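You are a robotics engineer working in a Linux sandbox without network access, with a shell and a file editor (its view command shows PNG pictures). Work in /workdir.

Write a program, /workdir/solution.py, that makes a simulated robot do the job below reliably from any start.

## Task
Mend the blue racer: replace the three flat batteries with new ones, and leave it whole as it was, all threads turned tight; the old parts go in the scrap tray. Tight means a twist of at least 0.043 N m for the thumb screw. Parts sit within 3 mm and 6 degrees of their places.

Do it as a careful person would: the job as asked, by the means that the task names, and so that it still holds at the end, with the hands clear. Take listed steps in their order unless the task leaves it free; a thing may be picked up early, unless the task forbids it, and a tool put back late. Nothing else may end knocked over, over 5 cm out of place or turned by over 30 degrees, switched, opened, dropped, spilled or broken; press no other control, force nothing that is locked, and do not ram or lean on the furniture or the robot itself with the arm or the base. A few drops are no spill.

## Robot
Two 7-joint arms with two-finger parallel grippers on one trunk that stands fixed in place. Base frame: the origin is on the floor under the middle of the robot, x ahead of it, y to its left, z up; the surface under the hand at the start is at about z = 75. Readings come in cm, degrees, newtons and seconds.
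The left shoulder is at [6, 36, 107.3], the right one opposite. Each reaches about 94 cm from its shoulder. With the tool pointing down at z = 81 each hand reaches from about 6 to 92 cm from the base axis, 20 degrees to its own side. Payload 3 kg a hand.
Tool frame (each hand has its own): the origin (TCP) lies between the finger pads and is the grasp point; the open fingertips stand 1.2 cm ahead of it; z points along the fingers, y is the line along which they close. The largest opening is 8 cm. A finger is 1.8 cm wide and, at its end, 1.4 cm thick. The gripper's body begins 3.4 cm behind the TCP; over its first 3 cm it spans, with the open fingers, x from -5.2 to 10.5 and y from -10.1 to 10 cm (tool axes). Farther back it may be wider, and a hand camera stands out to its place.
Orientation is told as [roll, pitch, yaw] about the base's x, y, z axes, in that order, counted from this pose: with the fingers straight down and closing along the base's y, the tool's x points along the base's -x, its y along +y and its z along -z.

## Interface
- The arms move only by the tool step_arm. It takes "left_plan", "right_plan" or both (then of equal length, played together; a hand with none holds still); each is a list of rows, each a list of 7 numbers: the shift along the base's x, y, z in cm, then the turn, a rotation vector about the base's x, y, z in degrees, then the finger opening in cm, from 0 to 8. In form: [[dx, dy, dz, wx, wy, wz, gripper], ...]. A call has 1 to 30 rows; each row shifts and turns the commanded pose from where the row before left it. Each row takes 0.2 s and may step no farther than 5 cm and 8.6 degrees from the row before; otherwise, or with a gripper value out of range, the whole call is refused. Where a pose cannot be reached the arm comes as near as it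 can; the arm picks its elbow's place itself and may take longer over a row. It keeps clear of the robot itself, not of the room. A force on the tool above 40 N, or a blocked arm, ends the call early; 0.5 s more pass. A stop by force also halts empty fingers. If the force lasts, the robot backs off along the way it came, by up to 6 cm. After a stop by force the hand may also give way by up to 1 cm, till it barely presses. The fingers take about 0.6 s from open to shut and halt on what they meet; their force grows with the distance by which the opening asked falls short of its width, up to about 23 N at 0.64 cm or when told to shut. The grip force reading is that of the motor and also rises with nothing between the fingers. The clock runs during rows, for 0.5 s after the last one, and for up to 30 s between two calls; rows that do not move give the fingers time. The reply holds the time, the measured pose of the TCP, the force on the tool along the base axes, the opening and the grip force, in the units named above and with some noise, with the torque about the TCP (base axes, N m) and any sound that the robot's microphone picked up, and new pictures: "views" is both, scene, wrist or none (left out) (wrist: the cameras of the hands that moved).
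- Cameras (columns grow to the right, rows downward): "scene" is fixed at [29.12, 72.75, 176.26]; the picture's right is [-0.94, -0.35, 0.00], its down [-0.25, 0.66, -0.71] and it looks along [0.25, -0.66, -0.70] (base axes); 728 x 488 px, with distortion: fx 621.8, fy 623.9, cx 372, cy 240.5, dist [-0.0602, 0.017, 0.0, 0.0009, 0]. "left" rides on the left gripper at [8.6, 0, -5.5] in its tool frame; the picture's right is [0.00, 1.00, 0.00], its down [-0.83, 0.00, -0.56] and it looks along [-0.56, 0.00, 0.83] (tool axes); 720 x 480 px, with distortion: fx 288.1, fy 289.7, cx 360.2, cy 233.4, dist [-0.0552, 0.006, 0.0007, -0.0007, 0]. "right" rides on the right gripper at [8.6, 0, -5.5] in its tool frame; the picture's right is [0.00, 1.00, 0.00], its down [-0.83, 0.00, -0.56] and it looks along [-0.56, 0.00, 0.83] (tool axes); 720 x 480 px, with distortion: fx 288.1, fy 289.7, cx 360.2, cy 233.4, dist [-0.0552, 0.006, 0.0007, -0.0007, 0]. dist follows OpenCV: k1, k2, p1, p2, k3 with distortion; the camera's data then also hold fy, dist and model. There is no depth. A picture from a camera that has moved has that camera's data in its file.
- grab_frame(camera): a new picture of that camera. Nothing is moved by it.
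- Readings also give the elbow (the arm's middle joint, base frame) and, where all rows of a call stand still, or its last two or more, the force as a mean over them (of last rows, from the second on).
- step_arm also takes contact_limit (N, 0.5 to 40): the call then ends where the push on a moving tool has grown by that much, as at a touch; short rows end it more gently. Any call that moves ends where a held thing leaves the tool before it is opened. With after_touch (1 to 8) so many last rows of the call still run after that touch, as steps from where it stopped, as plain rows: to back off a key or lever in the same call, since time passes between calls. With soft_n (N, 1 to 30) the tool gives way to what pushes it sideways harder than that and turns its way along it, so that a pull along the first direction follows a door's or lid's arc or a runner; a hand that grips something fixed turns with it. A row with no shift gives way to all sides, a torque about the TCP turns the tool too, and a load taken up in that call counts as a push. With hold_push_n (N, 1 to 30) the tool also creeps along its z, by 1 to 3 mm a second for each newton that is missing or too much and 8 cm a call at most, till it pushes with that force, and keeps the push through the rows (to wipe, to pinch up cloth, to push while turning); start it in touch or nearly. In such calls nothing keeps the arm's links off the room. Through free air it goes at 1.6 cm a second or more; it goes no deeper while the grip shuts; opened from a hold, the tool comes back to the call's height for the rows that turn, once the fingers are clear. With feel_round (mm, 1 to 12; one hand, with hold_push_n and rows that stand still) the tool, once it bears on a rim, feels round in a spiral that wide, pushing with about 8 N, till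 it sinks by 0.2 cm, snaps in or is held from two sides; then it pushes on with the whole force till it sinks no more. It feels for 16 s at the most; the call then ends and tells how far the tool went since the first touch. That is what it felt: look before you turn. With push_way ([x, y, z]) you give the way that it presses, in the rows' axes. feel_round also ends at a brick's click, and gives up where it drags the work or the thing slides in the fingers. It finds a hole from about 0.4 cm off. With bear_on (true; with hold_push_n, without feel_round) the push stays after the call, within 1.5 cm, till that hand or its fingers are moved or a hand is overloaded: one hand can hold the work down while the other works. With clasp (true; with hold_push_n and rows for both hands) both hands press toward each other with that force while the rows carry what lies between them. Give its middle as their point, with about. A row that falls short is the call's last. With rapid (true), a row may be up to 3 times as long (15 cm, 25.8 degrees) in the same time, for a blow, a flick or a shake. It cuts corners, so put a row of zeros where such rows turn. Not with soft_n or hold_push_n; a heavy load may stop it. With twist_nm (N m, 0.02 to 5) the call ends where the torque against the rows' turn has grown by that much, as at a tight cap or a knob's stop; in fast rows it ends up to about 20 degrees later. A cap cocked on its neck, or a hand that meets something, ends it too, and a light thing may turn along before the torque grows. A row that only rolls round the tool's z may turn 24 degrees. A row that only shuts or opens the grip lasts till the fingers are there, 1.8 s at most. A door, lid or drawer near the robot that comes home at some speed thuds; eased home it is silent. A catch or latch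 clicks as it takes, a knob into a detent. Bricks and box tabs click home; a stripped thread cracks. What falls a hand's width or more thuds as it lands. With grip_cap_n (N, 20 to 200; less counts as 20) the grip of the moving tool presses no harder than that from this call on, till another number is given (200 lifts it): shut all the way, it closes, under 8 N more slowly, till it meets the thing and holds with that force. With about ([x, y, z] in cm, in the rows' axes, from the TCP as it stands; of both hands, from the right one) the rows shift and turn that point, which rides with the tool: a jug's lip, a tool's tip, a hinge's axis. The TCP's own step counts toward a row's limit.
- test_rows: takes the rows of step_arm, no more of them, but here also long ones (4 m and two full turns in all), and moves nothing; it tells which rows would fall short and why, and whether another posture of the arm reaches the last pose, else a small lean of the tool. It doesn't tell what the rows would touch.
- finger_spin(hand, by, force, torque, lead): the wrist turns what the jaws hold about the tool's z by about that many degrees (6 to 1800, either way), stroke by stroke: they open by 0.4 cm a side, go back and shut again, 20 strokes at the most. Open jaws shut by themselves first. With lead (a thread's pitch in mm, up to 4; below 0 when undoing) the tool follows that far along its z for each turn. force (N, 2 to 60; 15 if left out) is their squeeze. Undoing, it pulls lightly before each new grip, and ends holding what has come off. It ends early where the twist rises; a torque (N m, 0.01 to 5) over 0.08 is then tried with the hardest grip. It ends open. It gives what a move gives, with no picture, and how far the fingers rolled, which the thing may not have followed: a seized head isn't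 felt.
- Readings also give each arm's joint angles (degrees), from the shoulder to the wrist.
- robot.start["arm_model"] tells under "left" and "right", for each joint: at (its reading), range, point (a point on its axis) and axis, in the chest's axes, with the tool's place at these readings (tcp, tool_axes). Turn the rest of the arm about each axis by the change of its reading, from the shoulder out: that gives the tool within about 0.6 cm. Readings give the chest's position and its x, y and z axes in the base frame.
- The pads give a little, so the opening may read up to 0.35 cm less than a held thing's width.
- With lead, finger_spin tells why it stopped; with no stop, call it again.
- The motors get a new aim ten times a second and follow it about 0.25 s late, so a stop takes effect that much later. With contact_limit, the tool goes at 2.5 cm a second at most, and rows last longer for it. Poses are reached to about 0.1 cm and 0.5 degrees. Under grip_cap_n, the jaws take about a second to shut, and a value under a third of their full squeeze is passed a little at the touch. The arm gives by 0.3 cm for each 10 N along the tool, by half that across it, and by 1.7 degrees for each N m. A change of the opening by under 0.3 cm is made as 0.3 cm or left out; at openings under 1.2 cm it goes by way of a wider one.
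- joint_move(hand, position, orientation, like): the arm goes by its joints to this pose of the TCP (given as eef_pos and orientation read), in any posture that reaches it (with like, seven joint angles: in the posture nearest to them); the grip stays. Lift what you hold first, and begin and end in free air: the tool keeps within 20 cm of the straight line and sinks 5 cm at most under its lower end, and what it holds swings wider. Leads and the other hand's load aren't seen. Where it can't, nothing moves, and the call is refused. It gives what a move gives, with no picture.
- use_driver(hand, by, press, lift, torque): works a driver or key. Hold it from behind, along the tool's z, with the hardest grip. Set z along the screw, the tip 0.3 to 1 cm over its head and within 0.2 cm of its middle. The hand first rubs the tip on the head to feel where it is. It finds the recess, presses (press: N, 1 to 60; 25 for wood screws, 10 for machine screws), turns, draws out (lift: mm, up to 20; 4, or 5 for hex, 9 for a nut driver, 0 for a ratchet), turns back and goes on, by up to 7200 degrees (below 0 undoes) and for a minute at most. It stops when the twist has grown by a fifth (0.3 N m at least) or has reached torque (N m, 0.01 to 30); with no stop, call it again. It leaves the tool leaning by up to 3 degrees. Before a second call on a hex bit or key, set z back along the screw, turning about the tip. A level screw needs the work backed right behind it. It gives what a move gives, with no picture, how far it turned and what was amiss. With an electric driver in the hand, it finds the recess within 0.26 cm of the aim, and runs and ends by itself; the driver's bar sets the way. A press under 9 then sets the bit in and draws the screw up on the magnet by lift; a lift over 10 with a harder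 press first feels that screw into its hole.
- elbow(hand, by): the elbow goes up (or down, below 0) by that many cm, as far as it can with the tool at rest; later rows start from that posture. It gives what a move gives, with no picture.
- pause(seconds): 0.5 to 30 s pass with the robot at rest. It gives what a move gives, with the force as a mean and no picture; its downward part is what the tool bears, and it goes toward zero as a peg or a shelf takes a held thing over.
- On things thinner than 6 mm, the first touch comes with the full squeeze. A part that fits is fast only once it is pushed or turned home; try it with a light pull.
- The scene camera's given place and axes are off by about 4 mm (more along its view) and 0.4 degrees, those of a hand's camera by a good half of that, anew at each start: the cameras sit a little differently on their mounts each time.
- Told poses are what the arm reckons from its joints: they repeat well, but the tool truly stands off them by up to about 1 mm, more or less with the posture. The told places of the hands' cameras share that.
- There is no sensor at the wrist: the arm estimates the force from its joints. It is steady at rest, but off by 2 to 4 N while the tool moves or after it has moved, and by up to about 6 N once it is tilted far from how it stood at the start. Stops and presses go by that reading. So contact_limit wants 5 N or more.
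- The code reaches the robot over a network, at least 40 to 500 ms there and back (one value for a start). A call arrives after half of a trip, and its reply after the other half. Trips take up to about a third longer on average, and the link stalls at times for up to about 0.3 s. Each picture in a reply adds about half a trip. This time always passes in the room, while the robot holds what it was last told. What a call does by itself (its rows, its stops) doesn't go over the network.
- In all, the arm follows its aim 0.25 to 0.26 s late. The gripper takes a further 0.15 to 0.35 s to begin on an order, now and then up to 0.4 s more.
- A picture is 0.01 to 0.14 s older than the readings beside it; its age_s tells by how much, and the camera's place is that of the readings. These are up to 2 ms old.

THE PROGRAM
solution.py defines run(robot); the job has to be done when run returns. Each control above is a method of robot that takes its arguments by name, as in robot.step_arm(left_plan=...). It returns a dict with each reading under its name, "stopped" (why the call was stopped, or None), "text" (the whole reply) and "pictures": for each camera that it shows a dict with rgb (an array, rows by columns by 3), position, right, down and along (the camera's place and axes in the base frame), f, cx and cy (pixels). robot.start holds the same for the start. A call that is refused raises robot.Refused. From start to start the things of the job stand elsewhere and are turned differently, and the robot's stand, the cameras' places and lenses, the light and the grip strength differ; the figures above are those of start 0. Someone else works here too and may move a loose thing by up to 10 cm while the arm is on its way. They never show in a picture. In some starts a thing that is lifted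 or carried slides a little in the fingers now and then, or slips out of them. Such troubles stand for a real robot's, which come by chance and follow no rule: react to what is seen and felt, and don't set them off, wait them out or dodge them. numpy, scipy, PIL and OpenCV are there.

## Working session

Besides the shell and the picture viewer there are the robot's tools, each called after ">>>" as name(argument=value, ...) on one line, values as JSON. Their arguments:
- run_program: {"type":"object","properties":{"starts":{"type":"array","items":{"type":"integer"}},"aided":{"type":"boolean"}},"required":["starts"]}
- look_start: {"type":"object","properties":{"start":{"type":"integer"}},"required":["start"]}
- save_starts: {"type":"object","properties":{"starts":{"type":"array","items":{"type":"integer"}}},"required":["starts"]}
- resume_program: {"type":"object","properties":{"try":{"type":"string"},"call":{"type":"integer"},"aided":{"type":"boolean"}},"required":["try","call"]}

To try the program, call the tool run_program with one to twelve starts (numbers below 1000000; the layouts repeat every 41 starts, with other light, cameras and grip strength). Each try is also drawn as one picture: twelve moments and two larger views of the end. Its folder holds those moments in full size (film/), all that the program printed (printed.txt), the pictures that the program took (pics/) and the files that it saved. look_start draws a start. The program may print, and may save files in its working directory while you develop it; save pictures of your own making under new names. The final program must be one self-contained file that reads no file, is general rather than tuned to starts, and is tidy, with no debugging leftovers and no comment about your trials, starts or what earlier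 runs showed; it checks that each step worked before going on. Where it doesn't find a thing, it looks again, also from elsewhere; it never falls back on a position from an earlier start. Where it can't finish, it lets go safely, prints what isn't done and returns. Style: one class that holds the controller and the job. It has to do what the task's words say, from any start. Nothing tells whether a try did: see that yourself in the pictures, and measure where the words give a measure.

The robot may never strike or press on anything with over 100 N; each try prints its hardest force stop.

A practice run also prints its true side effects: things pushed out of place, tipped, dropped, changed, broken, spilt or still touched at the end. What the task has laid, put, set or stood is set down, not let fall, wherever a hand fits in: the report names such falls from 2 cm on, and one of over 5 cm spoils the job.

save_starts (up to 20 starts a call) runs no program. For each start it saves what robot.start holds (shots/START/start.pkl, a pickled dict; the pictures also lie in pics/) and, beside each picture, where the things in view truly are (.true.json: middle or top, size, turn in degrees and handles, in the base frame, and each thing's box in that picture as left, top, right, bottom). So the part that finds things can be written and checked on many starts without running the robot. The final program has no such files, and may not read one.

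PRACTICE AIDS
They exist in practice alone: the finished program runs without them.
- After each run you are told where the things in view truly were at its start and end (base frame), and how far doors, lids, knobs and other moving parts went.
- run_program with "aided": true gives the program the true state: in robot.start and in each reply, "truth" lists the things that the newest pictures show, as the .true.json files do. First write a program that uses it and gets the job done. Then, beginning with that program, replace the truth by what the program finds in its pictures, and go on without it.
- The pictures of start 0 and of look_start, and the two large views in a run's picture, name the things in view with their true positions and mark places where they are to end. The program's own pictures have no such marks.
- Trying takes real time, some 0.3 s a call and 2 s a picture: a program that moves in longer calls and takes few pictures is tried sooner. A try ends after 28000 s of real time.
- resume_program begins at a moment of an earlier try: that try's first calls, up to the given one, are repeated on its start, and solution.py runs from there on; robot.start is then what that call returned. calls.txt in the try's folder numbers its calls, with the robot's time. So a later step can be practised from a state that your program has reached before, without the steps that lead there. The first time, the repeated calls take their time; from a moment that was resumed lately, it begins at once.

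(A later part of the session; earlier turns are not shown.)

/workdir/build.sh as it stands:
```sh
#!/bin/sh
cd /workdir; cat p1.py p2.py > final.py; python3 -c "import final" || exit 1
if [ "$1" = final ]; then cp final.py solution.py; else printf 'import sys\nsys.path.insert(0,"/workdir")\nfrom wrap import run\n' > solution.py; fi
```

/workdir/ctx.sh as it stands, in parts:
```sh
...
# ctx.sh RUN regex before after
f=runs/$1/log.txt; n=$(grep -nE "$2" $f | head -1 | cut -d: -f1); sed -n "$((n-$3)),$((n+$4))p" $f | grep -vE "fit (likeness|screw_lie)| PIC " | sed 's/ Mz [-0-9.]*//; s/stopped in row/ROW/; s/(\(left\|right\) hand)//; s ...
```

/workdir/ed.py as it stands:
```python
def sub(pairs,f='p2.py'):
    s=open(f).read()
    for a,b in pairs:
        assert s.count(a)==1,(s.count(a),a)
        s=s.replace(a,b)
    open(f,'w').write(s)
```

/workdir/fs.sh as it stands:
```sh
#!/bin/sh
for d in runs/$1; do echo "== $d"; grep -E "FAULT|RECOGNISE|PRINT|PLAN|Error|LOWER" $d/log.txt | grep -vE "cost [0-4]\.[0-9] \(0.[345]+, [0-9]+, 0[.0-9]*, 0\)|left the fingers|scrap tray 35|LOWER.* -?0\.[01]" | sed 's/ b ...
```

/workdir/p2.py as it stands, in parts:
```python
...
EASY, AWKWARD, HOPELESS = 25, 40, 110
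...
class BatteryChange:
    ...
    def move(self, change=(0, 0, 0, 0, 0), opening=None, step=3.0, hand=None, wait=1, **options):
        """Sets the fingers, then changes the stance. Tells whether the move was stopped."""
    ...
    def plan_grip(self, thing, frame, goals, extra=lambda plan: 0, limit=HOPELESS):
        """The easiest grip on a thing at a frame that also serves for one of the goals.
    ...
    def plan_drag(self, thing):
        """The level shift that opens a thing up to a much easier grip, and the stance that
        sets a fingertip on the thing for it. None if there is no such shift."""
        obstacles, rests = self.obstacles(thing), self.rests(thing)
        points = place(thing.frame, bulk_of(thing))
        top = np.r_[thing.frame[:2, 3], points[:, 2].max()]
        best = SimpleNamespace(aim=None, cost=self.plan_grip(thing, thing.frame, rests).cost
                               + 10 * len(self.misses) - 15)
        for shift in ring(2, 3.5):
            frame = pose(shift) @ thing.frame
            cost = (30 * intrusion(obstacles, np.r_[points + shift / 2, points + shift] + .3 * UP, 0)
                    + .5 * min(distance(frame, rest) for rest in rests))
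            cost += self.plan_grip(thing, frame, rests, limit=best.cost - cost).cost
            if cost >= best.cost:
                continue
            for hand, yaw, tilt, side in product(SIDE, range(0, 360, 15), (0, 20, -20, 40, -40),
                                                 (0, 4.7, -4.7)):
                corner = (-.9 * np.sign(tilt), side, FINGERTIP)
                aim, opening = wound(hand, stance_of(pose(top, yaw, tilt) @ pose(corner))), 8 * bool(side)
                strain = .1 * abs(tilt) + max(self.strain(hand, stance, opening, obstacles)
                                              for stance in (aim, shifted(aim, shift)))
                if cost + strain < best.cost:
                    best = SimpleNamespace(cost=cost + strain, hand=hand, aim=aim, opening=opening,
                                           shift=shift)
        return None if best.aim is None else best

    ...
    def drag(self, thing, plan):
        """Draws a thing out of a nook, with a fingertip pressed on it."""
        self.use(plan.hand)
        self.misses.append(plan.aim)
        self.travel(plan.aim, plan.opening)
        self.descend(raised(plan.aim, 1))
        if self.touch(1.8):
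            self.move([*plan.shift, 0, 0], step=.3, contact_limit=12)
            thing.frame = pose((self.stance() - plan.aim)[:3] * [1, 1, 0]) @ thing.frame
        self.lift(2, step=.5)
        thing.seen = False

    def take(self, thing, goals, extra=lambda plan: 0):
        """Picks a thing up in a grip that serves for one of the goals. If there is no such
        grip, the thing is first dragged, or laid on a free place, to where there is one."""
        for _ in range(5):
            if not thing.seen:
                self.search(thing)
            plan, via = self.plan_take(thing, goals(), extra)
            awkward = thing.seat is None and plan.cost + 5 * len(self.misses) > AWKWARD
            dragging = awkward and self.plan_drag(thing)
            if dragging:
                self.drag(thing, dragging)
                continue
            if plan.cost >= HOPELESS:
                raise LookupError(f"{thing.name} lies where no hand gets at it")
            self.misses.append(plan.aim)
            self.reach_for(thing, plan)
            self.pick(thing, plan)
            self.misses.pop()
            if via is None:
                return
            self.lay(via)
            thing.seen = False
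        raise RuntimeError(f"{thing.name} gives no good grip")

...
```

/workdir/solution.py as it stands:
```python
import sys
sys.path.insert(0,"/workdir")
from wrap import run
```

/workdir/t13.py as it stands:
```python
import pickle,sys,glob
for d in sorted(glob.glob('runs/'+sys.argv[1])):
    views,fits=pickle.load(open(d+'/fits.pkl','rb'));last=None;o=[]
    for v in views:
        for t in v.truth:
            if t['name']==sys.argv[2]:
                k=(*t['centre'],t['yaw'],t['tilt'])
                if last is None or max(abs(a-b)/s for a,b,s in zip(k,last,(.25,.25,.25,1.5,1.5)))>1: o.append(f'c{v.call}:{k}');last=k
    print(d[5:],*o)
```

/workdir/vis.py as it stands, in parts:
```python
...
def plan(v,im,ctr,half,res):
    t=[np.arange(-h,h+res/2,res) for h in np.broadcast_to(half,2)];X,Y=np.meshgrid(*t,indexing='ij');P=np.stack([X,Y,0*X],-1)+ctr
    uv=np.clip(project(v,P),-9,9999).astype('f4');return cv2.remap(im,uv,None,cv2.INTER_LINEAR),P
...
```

```bash
cd /workdir && ./fs.sh '045*' 40; python3 t13.py '045*' 'cell cover'; grep -h -A6 "PLAN DRAG" runs/045_start47/log.txt | sed 's/ Mz [-0-9.]*//; s/  */ /g; s/, /,/g' | cut -c1-150 | head -16
```

```text
== runs/045_start36
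TAKEN
 REC cover 19 1.02 [-21,-5,-6,0,0] err [-0.0,0.0,0.0]
 PLAN DRAG cover right [84.4,-28.0,78.8,15.0,0.0] 8 [-2.0,0.0,0.0] cost 3.6
 REC cover 19 1.02 [-21,-5,-6,-1,0] err [-0.0,0.0,0.0]
 PLAN DRAG cover right [82.9,-28.2,78.8,0.0,0.0] 8 [-2.0,0.0,0.0] cost 3.9
 REC cover 19 1.02 [-21,-4,-6,-1,0] err [0.0,0.0,0.0]
 PLAN DRAG cover right [81.5,-28.0,78.9,-15.0,0.0] 8 [-2.0,0.0,0.0] cost 4.2
 REC cover 19 1.02 [-21,-4,-6,-1,0] err [0.0,0.0,0.1]
 PLAN cover right [82.2,-23.4,77.7,88.7,0.0] cost 13.5 (0.3,0,0,0)
TAKEN
 REC cover 19 0.98 [-21,-5,-6,8,-1] err [0.0,0.0,0.0]
 PLAN DRAG cover right [84.7,-28.5,78.9,15.0,0.0] 8 [-2.0,0.0,0.0] cost 4.0
 REC cover 19 1.00 [-21,-5,-6,8,0] err [0.0,0.0,0.0]
 PLAN DRAG cover right [79.2,-26.3,78.8,120.0,0.0] 8 [-2.0,0.0,0.0] cost 3.8
 REC cover 19 1.01 [-21,-5,-6,7,0] err [0.0,0.1,0.0]
 PLAN DRAG cover right [83.1,-28.6,78.9,0.0,0.0] 8 [-2.0,0.0,0.0] cost 3.8
 REC cover 19 1.01 [-21,-5,-6,7,0] err [0.0,0.1,0.0]
 PLAN DRAG cover right [81.6,-28.4,78.9,-15.0,0.0] 8 [-2.0,0.0,0.0] cost 3.8
 REC cover 19 1.01 [-21,-4,-6,7,0] err [0.0,0.0,0.0]
 PLAN DRAG cover right [82.5,-23.9,78.8,60.0,0.0] 0 [-2.0,0.0,0.0] cost 3.5
c346 cover gives no good grip
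 REC cover 19 1.01 [-21,-4,-6,7,1] err [0.0,0.0,0.1]
 PLAN DRAG cover right [82.4,-23.9,78.9,120.0,0.0] 0 [-2.0,0.0,0.0] cost 4.3
 REC cover 19 1.00 [-21,-4,-6,7,-1] err [0.0,0.0,0.0]
 PLAN DRAG cover right [79.9,-27.9,78.8,-30.0,0.0] 8 [-2.0,0.0,0.0] cost 3.6
 REC cover 19 1.01 [-21,-4,-6,7,-1] err [0.0,0.0,0.0]
 PLAN DRAG cover right [78.9,-27.2,78.9,-45.0,0.0] 8 [-2.0,0.0,0.0] cost 3.4
 REC cover 19 0.98 [-21,-4,-6,7,0] err [-0.0,0.0,0.0]
 PLAN DRAG cover right [81.9,-23.8,78.8,90.0,0.0] 0 [-2.0,0.0,0.0] cost 3.0
 REC cover 19 0.95 [-21,-3,-6,7,-1] err [0.0,0.0,0.0]
 PLAN DRAG cover right [78.3,-27.2,78.8,135.0,0.0] 8 [-2.0,0.0,0.0] cost 11.7
c423 cover gives no good grip
 REC cover 19 0.99 [-21,-3,-6,6,0] err [0.0,0.0,0.0]
 PLAN DRAG cover right [83.8,-27.9,78.8,30.0,0.0] 8 [-2.0,0.0,0.0] cost 6.6
 REC cover 19 1.01 [-21,-3,-6,6,0] err [-0.0,0.0,0.0]
 PLAN DRAG cover right [77.0,-26.2,78.7,120.0,0.0] 8 [-0.0,-2.0,0.0] cost 5.0
 REC cover 19 0.95 [-22,-3,-6,6,-1] err [0.0,-0.0,0.0]
 PLAN DRAG cover right [81.2,-25.0,78.8,60.0,0.0] 0 [-2.0,0.0,0.0] cost 10.9
 REC cover 19 0.94 [-22,-3,-6,6,0] err [0.0,-0.0,0.0]
 PLAN DRAG cover right [82.3,-29.6,78.8,15.0,0.0] 8 [-2.0,0.0,0.0] cost 6.6
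== runs/045_start47
TAKEN
 REC cover 19 0.96 [-20,-6,-6,0,-1] err [0.0,0.0,-0.0]
 PLAN DRAG cover right [70.3,-28.0,78.7,15.0,0.0] 8 [-3.5,0.0,0.0] cost 1.6
 REC cover 19 1.02 [-20,-6,-6,0,0] err [0.1,0.0,-0.0]
 PLAN DRAG cover right [64.2,-24.7,78.6,105.0,0.0] 8 [-2.0,0.0,0.0] cost 1.5
 REC cover 19 0.99 [-20,-5,-6,0,0] err [0.0,0.0,-0.0]
 PLAN DRAG cover right [68.6,-28.2,78.7,0.0,0.0] 8 [-2.0,0.0,0.0] cost 1.1
 REC cover 19 0.97 [-20,-4,-6,0,0] err [0.0,0.0,-0.0]
 PLAN DRAG cover right [67.6,-23.5,78.7,60.0,0.0] 0 [-2.0,0.0,0.0] cost 1.5
 REC cover 19 0.98 [-20,-4,-6,0,0] err [0.1,0.0,0.0]
 PLAN DRAG cover right [67.4,-23.5,78.7,135.0,0.0] 0 [-2.0,0.0,0.0] cost 1.5
c274 cover gives no good grip
 REC cover 19 1.00 [-20,-4,-6,0,0] err [0.0,-0.0,0.0]
TAKEN
 REC cover 19 0.97 [-21,-6,-6,8,0] err [0.0,-0.0,-0.0]
 PLAN DRAG cover right [70.3,-28.5,78.7,15.0,0.0] 8 [-3.5,0.0,0.0] cost 1.4
 REC cover 19 1.00 [-21,-5,-6,8,0] err [0.0,-0.0,0.0]
 PLAN DRAG cover right [68.6,-28.7,78.7,0.0,0.0] 8 [-2.0,0.0,0.0] cost 1.8
 REC cover 19 0.97 [-21,-5,-6,8,0] err [0.0,0.0,-0.0]
 PLAN DRAG cover right [64.2,-26.3,78.6,120.0,0.0] 8 [-2.0,0.0,0.0] cost 1.0
 REC cover 19 0.99 [-21,-5,-6,8,0] err [0.0,0.0,0.0]
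 PLAN DRAG cover right [66.7,-28.5,78.7,-15.0,0.0] 8 [-2.0,0.0,0.0] cost 1.1
 REC cover 19 0.96 [-21,-4,-6,8,0] err [0.0,-0.0,-0.0]
TAKEN
 REC cover 19 0.96 [-21,1,-6,-6,-1] err [0.0,0.0,-0.0]
045_start36 c0:(78.3, -3.9, 83.6, -90.0, 0) c164:(81.3, -24.6, 85.5, -90.0, 0) c175:(81.5, -24.6, 76.9, -89.0, 0) c188:(83.6, -24.5, 83.4, -90.0, 0) c199:(83.2, -24.5, 76.9, -90.0, 0) c214:(82.9, -24.5, 76.9, -91.0, 0) c244:(82.1, -24.5, 76.9, -91.0, 0) c266:(83.6, -25.0, 83.4, -82.0, 0) c275:(83.6, -25.0, 76.9, -82.0, 0) c305:(83.2, -25.0, 76.9, -83.0, 0) c335:(82.7, -24.9, 76.9, -83.0, 0) c366:(82.4, -24.9, 76.9, -83.0, 0) c397:(82.1, -24.9, 76.9, -83.0, 0) c412:(81.8, -24.9, 76.9, -83.0, 0) c443:(81.2, -24.9, 76.9, -84.0, 0) c458:(81.3, -26.0, 76.9, -84.0, 0) c488:(79.9, -26.0, 76.9, -84.0, 0) c519:(80.2, -26.0, 76.9, -84.0, 0) c583:(80.4, -25.7, 76.9, -84.0, 0) c737:(80.5, -25.4, 76.9, -83.0, 0) c767:(80.5, -25.0, 76.9, -84.0, 0) c797:(80.6, -26.0, 76.9, -84.0, 0)
045_start47 c0:(63.3, -3.9, 83.6, -90.0, 0) c171:(66.3, -24.6, 85.6, -90.0, 0) c180:(66.3, -24.7, 76.9, -90.0, 0) c191:(68.6, -24.5, 83.5, -90.0, 0) c203:(69.1, -24.5, 76.9, -90.0, 0) c218:(68.7, -24.5, 76.9, -90.0, 0) c248:(67.6, -24.5, 76.9, -90.0, 0) c263:(67.3, -24.5, 76.9, -90.0, 0) c303:(68.6, -25.0, 83.5, -82.0, 0) c315:(69.3, -24.9, 76.9, -82.0, 0) c330:(68.7, -24.9, 76.9, -82.0, 0) c345:(68.4, -25.0, 76.9, -82.0, 0) c360:(68.1, -25.0, 76.9, -82.0, 0) c375:(67.1, -24.9, 76.9, -82.0, 0) c398:(62.4, -25.0, 79.0, -95.0, 1) c410:(62.2, -25.0, 76.9, -96.0, 0) c436:(63.3, -4.1, 85.9, -90.0, 1) c443:(63.3, -4.1, 84.1, -90.0, 1)
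 PLAN DRAG the cover right [70.35,-28.06,78.7,15.0,0.0] 8 [-3.5,0.0,0.0] cost 1.6
c210 413.1 r travel<drag<take [70.39,-28.05,88.65] [-0.4,-0.2,14.9] Fz -0.4 w 8.02 j [5,1,-6] 
c211 417.5 r descend<drag<take [70.29,-28.07,79.72] [-0.4,-0.2,15.0] Fz 2.0 w 8.02 j [6,1,-6] 
c212 420.9 r touch<drag<take [70.34,-28.04,78.71] [-0.3,-0.2,15.0] Fz 5.9 w 8.02 j [6,1,-6] stopped in row 14 (right hand): the force on the tool chan
c213 424.1 r drag<take [66.84,-28.05,78.73] [-0.4,-0.2,15.0] Fz 0.1 w 8.02 j [6,1,-6] 
c214 425.7 r drag<take [66.81,-28.09,80.65] [-0.4,-0.2,15.0] Fz -0.7 w 8.02 j [6,1,-6] 
c215 426.5 r look_over<search<take [66.82,-28.09,80.66] [-0.4,-0.2,15.0] Fz -0.7 w 8.02 j [6,1,-6] 
--
 PLAN DRAG the cover right [64.25,-24.73,78.69,105.0,0.0] 8 [-2.0,0.0,0.0] cost 1.5
c225 447.4 r travel<drag<take [64.26,-24.71,88.64] [0.2,-0.2,105.1] Fz 1.3 w 8.02 j [-2,13,-88] 
c226 451.9 r descend<drag<take [64.24,-24.72,79.7] [0.2,-0.2,105.2] Fz -0.6 w 8.02 j [0,11,-86] 
c227 455.2 r touch<drag<take [64.29,-24.68,78.7] [0.1,-0.2,105.2] Fz 1.5 w 8.02 j [0,11,-86] stopped in row 14 (right hand): the force on the tool cha
c228 457.3 r drag<take [62.22,-24.78,78.7] [0.1,-0.2,105.2] Fz 0.9 w 8.02 j [0,11,-85] 
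c229 459.0 r drag<take [62.21,-24.72,80.66] [0.1,-0.2,105.2] Fz -1.2 w 8.02 j [-1,12,-86] 
c230 459.8 r look_over<search<take [62.21,-24.73,80.65] [0.1,-0.2,105.2] Fz -1.1 w 8.02 j [-1,12,-86] 
--
```

```bash
cd /workdir && cat > /tmp/e.py <<'E'
from ed import sub
sub([
("""        best = SimpleNamespace(aim=None, cost=self.plan_grip(thing, thing.frame, rests).cost
                               + 10 * len(self.misses) - 15)
""","""        best = SimpleNamespace(aim=None, cost=self.plan_grip(thing, thing.frame, rests).cost - 10)
"""),
("""plan.cost + 5 * len(self.misses) > AWKWARD""","""plan.cost > (EASY if self.misses else AWKWARD)"""),
("""            self.move([*plan.shift, 0, 0], step=.3, contact_limit=12)
""","""            self.move(wait=5, hold_push_n=7, push_way=[0, 0, -1])
            self.move([*plan.shift, 0, 0], step=.25, hold_push_n=7, push_way=[0, 0, -1])
"""),
],f='p2.py')
E
python3 /tmp/e.py && ./build.sh; echo '{"scenario":"moved","spots":[[-20.5,-5.3,0],[-21,-5.2,8]]}' > cfg.json
```

```text
(no output)
```

>>> run_program(starts=[47], aided=true)

```text
start 47: the program ran to its end; ended at 578 s after 299 calls; force stops 0; side effects: none; picture: runs/046_start47/film.png
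truly, at the start (base frame, cm): fresh battery middle [54.3, -19.7, 77.7], turned -90.0 degrees; fresh battery middle [54.3, -23.5, 77.7], turned -90.0 degrees; fresh battery middle [54.3, -27.3, 77.7], turned -90.0 degrees; cell cover middle [63.3, -3.9, 83.6], turned -90.0 degrees; thumb screw middle [63.3, -8.9, 83.5], turned -90.0 degrees; rally scrap top [55.5, 17.7, 76.8], turned -90.0 degrees; scrap tray middle [55.5, 17.7, 77.9], turned -90.0 degrees; blue racer middle [63.3, -3.2, 80.5], turned -90.0 degrees; battery job board middle [60.5, -3.0, 78.6], turned -90.0 degrees; screwdriver middle [79.2, 21.3, 75.8], turned -70.0 degrees
truly, at the end (base frame, cm): fresh battery middle [54.3, -19.7, 77.7], turned -90.0 degrees; fresh battery middle [54.3, -23.5, 77.7], turned -90.0 degrees; fresh battery middle [54.3, -27.3, 77.7], turned -90.0 degrees; cell cover middle [63.2, -4.0, 83.6], turned -90.0 degrees; thumb screw middle [52.1, -13.5, 77.7], turned -95.0 degrees; rally scrap top [55.5, 17.7, 76.8], turned -90.0 degrees; blue racer middle [63.2, -3.2, 80.5], turned -90.0 degrees; battery job board middle [60.5, -3.0, 78.6], turned -90.0 degrees; scrap tray middle [55.5, 17.7, 77.9], turned -90.0 degrees; test button middle [85.0, 7.0, 77.0], slid to -0.0 (shut 0.0, open 0.3); tester spring middle [87.6, 9.5, 77.5], slid to -0.0 (shut 0.0, open 0.3); battery tester middle [89.0, 7.0, 76.5], turned -90.0 degrees; screwdriver middle [79.2, 21.3, 75.8], turned -70.0 degrees; blue racer leaflet middle [86.3, -27.5, 88.3], turned -88.0 degrees; charger switch middle [95.0, 24.4, 77.9], slid to 0.0 (shut 0.0, open 1.4); green box lid middle [104.7, 8.0, 77.8], turned to -0.0 degrees (shut 0.0, open 115.0)
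truly, parts that move: test button slides from 0 (shut) to 3 (open) mm: -0 at the start, -0 to -0 on the way, -0 at the end; tester spring slides from 0 (shut) to 3 (open) mm: -0 at the start, -0 to -0 on the way, -0 at the end; tester needle turns from 0 (shut) to 85 (open) degrees: 0 at the start, 0 to 0 on the way, 0 at the end; charger switch slides from 0 (shut) to 14 (open) mm: 0 at the start, 0 to 0 on the way, 0 at the end; green box lid turns from 0 (shut) to 115 (open) degrees: -0 at the start, -0 to -0 on the way, -0 at the end
T T refitted
t 578.3 MB 293
```

```bash
cd /workdir && ./fs.sh '046*' 40; python3 t13.py '046*' 'cell cover'; grep -h -A6 "PLAN DRAG" runs/046_start47/log.txt | sed 's/ Mz [-0-9.]*//; s/  */ /g; s/, /,/g' | cut -c1-150 | head -16
```

```text
== runs/046_start47
TAKEN
 REC cover 19 0.95 [-21,-5,-6,0,-1] err [0.1,-0.0,-0.0]
 PLAN DRAG cover right [69.8,-28.1,78.7,15.0,0.0] 8 [-2.0,0.0,0.0] cost 1.3
 REC cover 19 0.97 [-21,-4,-6,0,0] err [0.0,-0.0,-0.0]
TAKEN
 REC cover 19 0.98 [-21,-5,-6,8,-1] err [0.0,-0.0,0.0]
 PLAN DRAG cover right [69.7,-28.6,78.7,15.0,0.0] 8 [-2.0,0.0,0.0] cost 1.0
 REC cover 19 0.96 [-21,-4,-6,7,0] err [0.0,-0.0,0.0]
046_start47 c0:(63.3, -3.9, 83.6, -90.0, 0) c166:(66.2, -24.6, 85.7, -90.0, 0) c177:(66.3, -24.6, 76.9, -90.0, 0) c188:(68.5, -24.5, 83.5, -90.0, 0) c200:(68.5, -24.5, 76.9, -90.0, 0) c216:(67.1, -24.5, 76.9, -90.0, 0) c242:(68.6, -25.0, 83.5, -83.0, 0) c254:(68.6, -25.0, 76.9, -82.0, 0) c270:(67.1, -25.0, 76.9, -83.0, 0) c292:(63.4, -4.0, 85.9, -90.0, 0)
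 PLAN DRAG the cover right [69.82,-28.13,78.76,15.0,0.0] 8 [-2.0,0.0,0.0] cost 1.3
c207 411.3 r travel<drag<take [69.81,-28.14,88.65] [0.0,-0.1,15.0] Fz 0.7 w 7.94 j [6,0,-7] 
c208 415.7 r descend<drag<take [69.83,-28.14,79.84] [0.0,-0.1,15.1] Fz 2.7 w 7.94 j [6,0,-7] 
c209 419.3 r touch<drag<take [69.81,-28.12,78.66] [0.1,-0.1,15.1] Fz 2.8 w 7.94 j [6,0,-7] stopped in row 15 (right hand): the force on the tool chang
c210 420.9 r drag<take [69.85,-28.1,78.67] [0.3,-0.1,15.2] Fz 6.1 w 7.94 j [6,0,-8] 
c211 423.3 r drag<take [67.86,-28.08,78.64] [0.4,-0.3,14.9] Fz 7.5 w 7.94 j [6,0,-7] 
c212 424.9 r drag<take [67.76,-28.1,80.37] [0.0,-0.1,14.9] Fz 0.8 w 7.94 j [6,0,-7] 
--
 PLAN DRAG the cover right [69.73,-28.61,78.79,15.0,0.0] 8 [-2.0,0.0,0.0] cost 1.0
c261 510.4 r travel<drag<take [69.72,-28.62,88.61] [-0.2,-0.1,14.9] Fz 0.5 w 7.94 j [11,-4,-10] 
c262 514.8 r descend<drag<take [69.76,-28.62,79.78] [-0.2,-0.1,14.9] Fz 1.0 w 7.94 j [11,-5,-11] 
c263 518.2 r touch<drag<take [69.76,-28.6,78.67] [-0.1,-0.1,15.0] Fz 1.4 w 7.94 j [11,-5,-11] stopped in row 14 (right hand): the force on the tool ch
c264 519.8 r drag<take<refit_cover [69.8,-28.59,78.64] [0.2,-0.2,15.0] Fz 6.2 w 7.94 j [11,-4,-12] 
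c265 522.2 r drag<take<refit_cover [67.86,-28.59,78.63] [0.3,-0.3,14.8] Fz 5.8 w 7.94 j [11,-4,-12] 
c266 523.8 r drag<take<refit_cover [67.75,-28.6,80.36] [-0.1,-0.1,15.2] Fz -1.7 w 7.94 j [12,-5,-11] 
```

```bash
cd /workdir && echo '{"scenario":"screw","n":6,"faults":{"seed":5,"p":{"screw":1}}}' > cfg.json
```

```text
(no output)
```

>>> run_program(starts=[1,6,22,36,38,43], aided=true)

```text
start 1: the program ran to its end; ended at 929 s after 381 calls; force stops 0; side effects: none; picture: runs/047_start1/film.png
truly, at the start (base frame, cm): fresh battery middle [69.3, -14.7, 77.7], turned -90.0 degrees; fresh battery middle [69.3, -18.5, 77.7], turned -90.0 degrees; fresh battery middle [69.3, -22.3, 77.7], turned -90.0 degrees; cell cover middle [78.3, 1.1, 83.6], turned -90.0 degrees; thumb screw middle [78.3, -3.9, 83.5], turned -90.0 degrees; rally scrap top [70.5, 22.7, 76.8], turned -90.0 degrees; scrap tray middle [70.5, 22.7, 77.9], turned -90.0 degrees; blue racer middle [78.3, 1.8, 80.5], turned -90.0 degrees
truly, at the end (base frame, cm): fresh battery middle [69.3, -14.7, 77.7], turned -90.0 degrees; fresh battery middle [69.3, -18.5, 77.7], turned -90.0 degrees; fresh battery middle [69.3, -22.3, 77.7], turned -90.0 degrees; cell cover middle [78.4, 1.1, 83.6], turned -90.0 degrees; thumb screw middle [72.5, -8.2, 77.2], turned 106.0 degrees; rally scrap top [70.5, 22.7, 76.8], turned -90.0 degrees; blue racer middle [78.4, 1.9, 80.5], turned -90.0 degrees; battery job board middle [75.5, 2.0, 78.6], turned -90.0 degrees; blue racer leaflet middle [102.3, -19.5, 88.3], turned -91.0 degrees; scrap tray middle [70.5, 22.7, 77.9], turned -90.0 degrees; battery tester middle [104.0, 12.0, 76.5], turned -90.0 degrees; screwdriver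 middle [94.2, 26.3, 75.8], turned -70.0 degrees
truly, parts that move: test button slides from 0 (shut) to 3 (open) mm: -0 at the start, -0 to -0 on the way, -0 at the end; tester spring slides from 0 (shut) to 3 (open) mm: -0 at the start, -0 to -0 on the way, -0 at the end; tester needle turns from 0 (shut) to 85 (open) degrees: 0 at the start, 0 to 0 on the way, 0 at the end; green box lid turns from 0 (shut) to 115 (open) degrees: -0 at the start, -0 to -0 on the way, -0 at the end; charger switch slides from 0 (shut) to 14 (open) mm: 0 at the start, 0 to 0 on the way, 0 at the end; front charger spring slides from 0 (shut) to 3 (open) mm: -0 at the start, -0 to -0 on the way, -0 at the end
c379 GAVE UP the thumb screw lies where no hand gets at it
t 929.1 MB 297

start 6: the program ran to its end; ended at 583 s after 218 calls; force stops 0; side effects: none; picture: runs/047_start6/film.png
truly, at the start (base frame, cm): fresh battery middle [54.3, -19.7, 77.7], turned -90.0 degrees; fresh battery middle [54.3, -23.5, 77.7], turned -90.0 degrees; fresh battery middle [54.3, -27.3, 77.7], turned -90.0 degrees; cell cover middle [63.3, -3.9, 83.6], turned -90.0 degrees; thumb screw middle [63.3, -8.9, 83.5], turned -90.0 degrees; rally scrap top [55.5, 17.7, 76.8], turned -90.0 degrees; scrap tray middle [55.5, 17.7, 77.9], turned -90.0 degrees; blue racer middle [63.3, -3.2, 80.5], turned -90.0 degrees; battery job board middle [60.5, -3.0, 78.6], turned -90.0 degrees; screwdriver middle [79.2, 21.3, 75.8], turned -70.0 degrees; test button middle [85.0, 7.0, 77.0], slid to -0.0 (shut 0.0, open 0.3); battery tester middle [89.0, 7.0, 76.5], turned -90.0 degrees
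truly, at the end (base frame, cm): fresh battery middle [54.3, -19.7, 77.7], turned -90.0 degrees; fresh battery middle [54.3, -23.5, 77.7], turned -90.0 degrees; fresh battery middle [54.3, -27.3, 77.7], turned -90.0 degrees; cell cover middle [63.3, -3.9, 83.6], turned -90.0 degrees; thumb screw middle [57.2, -13.5, 77.2], turned 106.0 degrees; rally scrap top [55.5, 17.7, 76.8], turned -90.0 degrees; blue racer middle [63.3, -3.1, 80.5], turned -90.0 degrees; battery job board middle [60.5, -3.0, 78.6], turned -90.0 degrees; blue racer leaflet middle [86.3, -27.5, 88.3], turned -88.0 degrees; scrap tray middle [55.5, 17.7, 77.9], turned -90.0 degrees; test button middle [85.0, 7.0, 77.0], slid to -0.0 (shut 0.0, open 0.3); battery tester middle [89.0, 7.0, 76.5], turned -90.0 degrees; screwdriver middle [79.2, 21.3, 75.8], turned -70.0 degrees
truly, parts that move: test button slides from 0 (shut) to 3 (open) mm: -0 at the start, -0 to -0 on the way, -0 at the end; tester spring slides from 0 (shut) to 3 (open) mm: -0 at the start, -0 to -0 on the way, -0 at the end; tester needle turns from 0 (shut) to 85 (open) degrees: 0 at the start, 0 to 0 on the way, 0 at the end
c216 GAVE UP a step keeps going wrong
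t 582.8 MB 285

start 22: the program ran to its end; ended at 2187 s after 1010 calls; force stops 0; side effects: none; picture: runs/047_start22/film.png
truly, at the start (base frame, cm): fresh battery middle [69.3, -19.7, 77.7], turned -90.0 degrees; fresh battery middle [69.3, -23.5, 77.7], turned -90.0 degrees; fresh battery middle [69.3, -27.3, 77.7], turned -90.0 degrees; cell cover middle [78.3, -3.9, 83.6], turned -90.0 degrees; thumb screw middle [78.3, -8.9, 83.5], turned -90.0 degrees; rally scrap top [70.5, 17.7, 76.8], turned -90.0 degrees; scrap tray middle [70.5, 17.7, 77.9], turned -90.0 degrees; blue racer middle [78.3, -3.2, 80.5], turned -90.0 degrees; battery job board middle [75.5, -3.0, 78.6], turned -90.0 degrees; screwdriver middle [94.2, 21.3, 75.8], turned -70.0 degrees
truly, at the end (base frame, cm): fresh battery middle [69.3, -19.7, 77.7], turned -90.0 degrees; fresh battery middle [69.3, -23.5, 77.7], turned -90.0 degrees; fresh battery middle [69.4, -27.3, 77.7], turned -90.0 degrees; cell cover middle [78.4, -3.9, 83.6], turned -89.0 degrees; thumb screw middle [67.1, -13.5, 77.7], turned -73.0 degrees; rally scrap top [70.5, 17.7, 76.8], turned -90.0 degrees; blue racer middle [78.3, -3.2, 80.5], turned -89.0 degrees; battery job board middle [75.5, -3.0, 78.6], turned -90.0 degrees; blue racer leaflet middle [100.0, -21.4, 88.3], turned -92.0 degrees; scrap tray middle [70.5, 17.7, 77.9], turned -90.0 degrees; test button middle [100.0, 7.0, 77.0], slid to -0.0 (shut 0.0, open 0.3)
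truly, parts that move: test button slides from 0 (shut) to 3 (open) mm: -0 at the start, -0 to -0 on the way, -0 at the end; tester spring slides from 0 (shut) to 3 (open) mm: -0 at the start, -0 to -0 on the way, -0 at the end; tester needle turns from 0 (shut) to 85 (open) degrees: 0 at the start, 0 to 0 on the way, 0 at the end; charger switch slides from 0 (shut) to 14 (open) mm: 0 at the start, 0 to 0 on the way, 0 at the end; green box lid turns from 0 (shut) to 115 (open) degrees: -0 at the start, -0 to -0 on the way, -0 at the end; front charger spring slides from 0 (shut) to 3 (open) mm: -0 at the start, -0 to -0 on the way, -0 at the end
R R R R R R t 2186.5 MB 313

start 36: the program ran to its end; ended at 1641 s after 768 calls; force stops 0; side effects: none; picture: runs/047_start36/film.png
truly, at the start (base frame, cm): fresh battery middle [69.3, -19.7, 77.7], turned -90.0 degrees; fresh battery middle [69.3, -23.5, 77.7], turned -90.0 degrees; fresh battery middle [69.3, -27.3, 77.7], turned -90.0 degrees; cell cover middle [78.3, -3.9, 83.6], turned -90.0 degrees; thumb screw middle [78.3, -8.9, 83.5], turned -90.0 degrees; rally scrap top [70.5, 17.7, 76.8], turned -90.0 degrees; scrap tray middle [70.5, 17.7, 77.9], turned -90.0 degrees; blue racer middle [78.3, -3.2, 80.5], turned -90.0 degrees
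truly, at the end (base frame, cm): fresh battery middle [69.3, -19.7, 77.7], turned -90.0 degrees; fresh battery middle [69.2, -23.5, 77.7], turned -90.0 degrees; fresh battery middle [69.2, -27.3, 77.7], turned -90.0 degrees; cell cover middle [78.3, -3.9, 83.6], turned -89.0 degrees; thumb screw middle [67.0, -13.5, 77.7], turned 75.0 degrees; rally scrap top [70.5, 17.7, 76.8], turned -90.0 degrees; blue racer middle [78.3, -3.1, 80.5], turned -89.0 degrees; battery job board middle [75.5, -3.0, 78.6], turned -90.0 degrees; scrap tray middle [70.5, 17.7, 77.9], turned -90.0 degrees; blue racer leaflet middle [101.7, -22.5, 88.3], turned -92.0 degrees; test button middle [100.0, 7.0, 77.0], slid to -0.0 (shut 0.0, open 0.3)
truly, parts that move: test button slides from 0 (shut) to 3 (open) mm: -0 at the start, -0 to -0 on the way, -0 at the end; tester spring slides from 0 (shut) to 3 (open) mm: -0 at the start, -0 to -0 on the way, -0 at the end; tester needle turns from 0 (shut) to 85 (open) degrees: 0 at the start, 0 to 0 on the way, 0 at the end; green box lid turns from 0 (shut) to 115 (open) degrees: -0 at the start, -0 to -0 on the way, -0 at the end; charger switch slides from 0 (shut) to 14 (open) mm: 0 at the start, 0 to 0 on the way, 0 at the end
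R R R R R R t 1640.7 MB 305

start 38: the program ran to its end; ended at 644 s after 215 calls; force stops 0; side effects: none; picture: runs/047_start38/film.png
truly, at the start (base frame, cm): fresh battery middle [64.3, -4.7, 77.7], turned -90.0 degrees; fresh battery middle [64.3, -8.5, 77.7], turned -90.0 degrees; fresh battery middle [64.3, -12.3, 77.7], turned -90.0 degrees; cell cover middle [73.3, 11.1, 83.6], turned -90.0 degrees; thumb screw middle [73.3, 6.1, 83.5], turned -90.0 degrees; rally scrap top [65.5, 32.7, 76.8], turned -90.0 degrees; scrap tray middle [65.5, 32.7, 77.9], turned -90.0 degrees; blue racer middle [73.3, 11.8, 80.5], turned -90.0 degrees; battery job board middle [70.5, 12.0, 78.6], turned -90.0 degrees; blue racer leaflet middle [96.7, -7.7, 88.3], turned -90.0 degrees
truly, at the end (base frame, cm): fresh battery middle [64.3, -4.7, 77.7], turned -90.0 degrees; fresh battery middle [64.3, -8.5, 77.7], turned -90.0 degrees; fresh battery middle [64.3, -12.3, 77.7], turned -90.0 degrees; cell cover middle [73.3, 11.1, 83.6], turned -90.0 degrees; thumb screw middle [67.1, 2.5, 77.4], turned -39.0 degrees; rally scrap top [65.5, 32.7, 76.8], turned -90.0 degrees; blue racer middle [73.3, 11.9, 80.5], turned -90.0 degrees; battery job board middle [70.5, 12.0, 78.6], turned -90.0 degrees; blue racer leaflet middle [96.7, -7.7, 88.3], turned -90.0 degrees; scrap tray middle [65.5, 32.7, 77.9], turned -90.0 degrees; test button middle [95.0, 22.0, 77.0], slid to -0.0 (shut 0.0, open 0.3); battery tester middle [99.0, 22.0, 76.5], turned -90.0 degrees
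truly, parts that move: test button slides from 0 (shut) to 3 (open) mm: -0 at the start, -0 to -0 on the way, -0 at the end; tester spring slides from 0 (shut) to 3 (open) mm: -0 at the start, -0 to -0 on the way, -0 at the end; tester needle turns from 0 (shut) to 85 (open) degrees: 0 at the start, 0 to 0 on the way, 0 at the end
c213 GAVE UP a step keeps going wrong
t 643.5 MB 292

start 43: the program ran to its end; ended at 1465 s after 724 calls; force stops 0; side effects: none; picture: runs/047_start43/film.png
truly, at the start (base frame, cm): fresh battery middle [59.3, -24.7, 77.7], turned -90.0 degrees; fresh battery middle [59.3, -28.5, 77.7], turned -90.0 degrees; fresh battery middle [59.3, -32.3, 77.7], turned -90.0 degrees; cell cover middle [68.3, -8.9, 83.6], turned -90.0 degrees; thumb screw middle [68.3, -13.9, 83.5], turned -90.0 degrees; rally scrap top [60.5, 12.7, 76.8], turned -90.0 degrees; scrap tray middle [60.5, 12.7, 77.9], turned -90.0 degrees; blue racer middle [68.3, -8.2, 80.5], turned -90.0 degrees; screwdriver middle [84.2, 16.3, 75.8], turned -70.0 degrees; battery job board middle [65.5, -8.0, 78.6], turned -90.0 degrees; test button middle [90.0, 2.0, 77.0], slid to -0.0 (shut 0.0, open 0.3); duster middle [84.0, 38.0, 75.3], its own corners [[75.4, 44.5, 75.1], [75.4, 43.9, 75.3], [75.8, 44.0, 75.4], [76.2, 44.4, 75.6]], 27% lying open; battery tester middle [94.0, 2.0, 76.5], turned -90.0 degrees
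truly, at the end (base frame, cm): fresh battery middle [59.2, -24.7, 77.7], turned -90.0 degrees; fresh battery middle [59.2, -28.5, 77.7], turned -90.0 degrees; fresh battery middle [59.2, -32.3, 77.7], turned -90.0 degrees; cell cover middle [68.3, -9.0, 83.6], turned -90.0 degrees; thumb screw middle [56.9, -18.5, 77.7], turned -15.0 degrees; rally scrap top [60.5, 12.7, 76.8], turned -90.0 degrees; blue racer middle [68.3, -8.2, 80.5], turned -90.0 degrees; battery job board middle [65.5, -8.0, 78.6], turned -90.0 degrees; scrap tray middle [60.5, 12.7, 77.9], turned -90.0 degrees; blue racer leaflet middle [93.0, -25.0, 88.3], turned -90.0 degrees; test button middle [90.0, 2.0, 77.0], slid to -0.0 (shut 0.0, open 0.3)
truly, parts that move: test button slides from 0 (shut) to 3 (open) mm: -0 at the start, -0 to -0 on the way, -0 at the end; tester spring slides from 0 (shut) to 3 (open) mm: -0 at the start, -0 to -0 on the way, -0 at the end; tester needle turns from 0 (shut) to 85 (open) degrees: 0 at the start, 0 to 0 on the way, 0 at the end; green box lid turns from 0 (shut) to 115 (open) degrees: -0 at the start, -0 to -0 on the way, -0 at the end
R R R R R R t 1465.3 MB 302
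```

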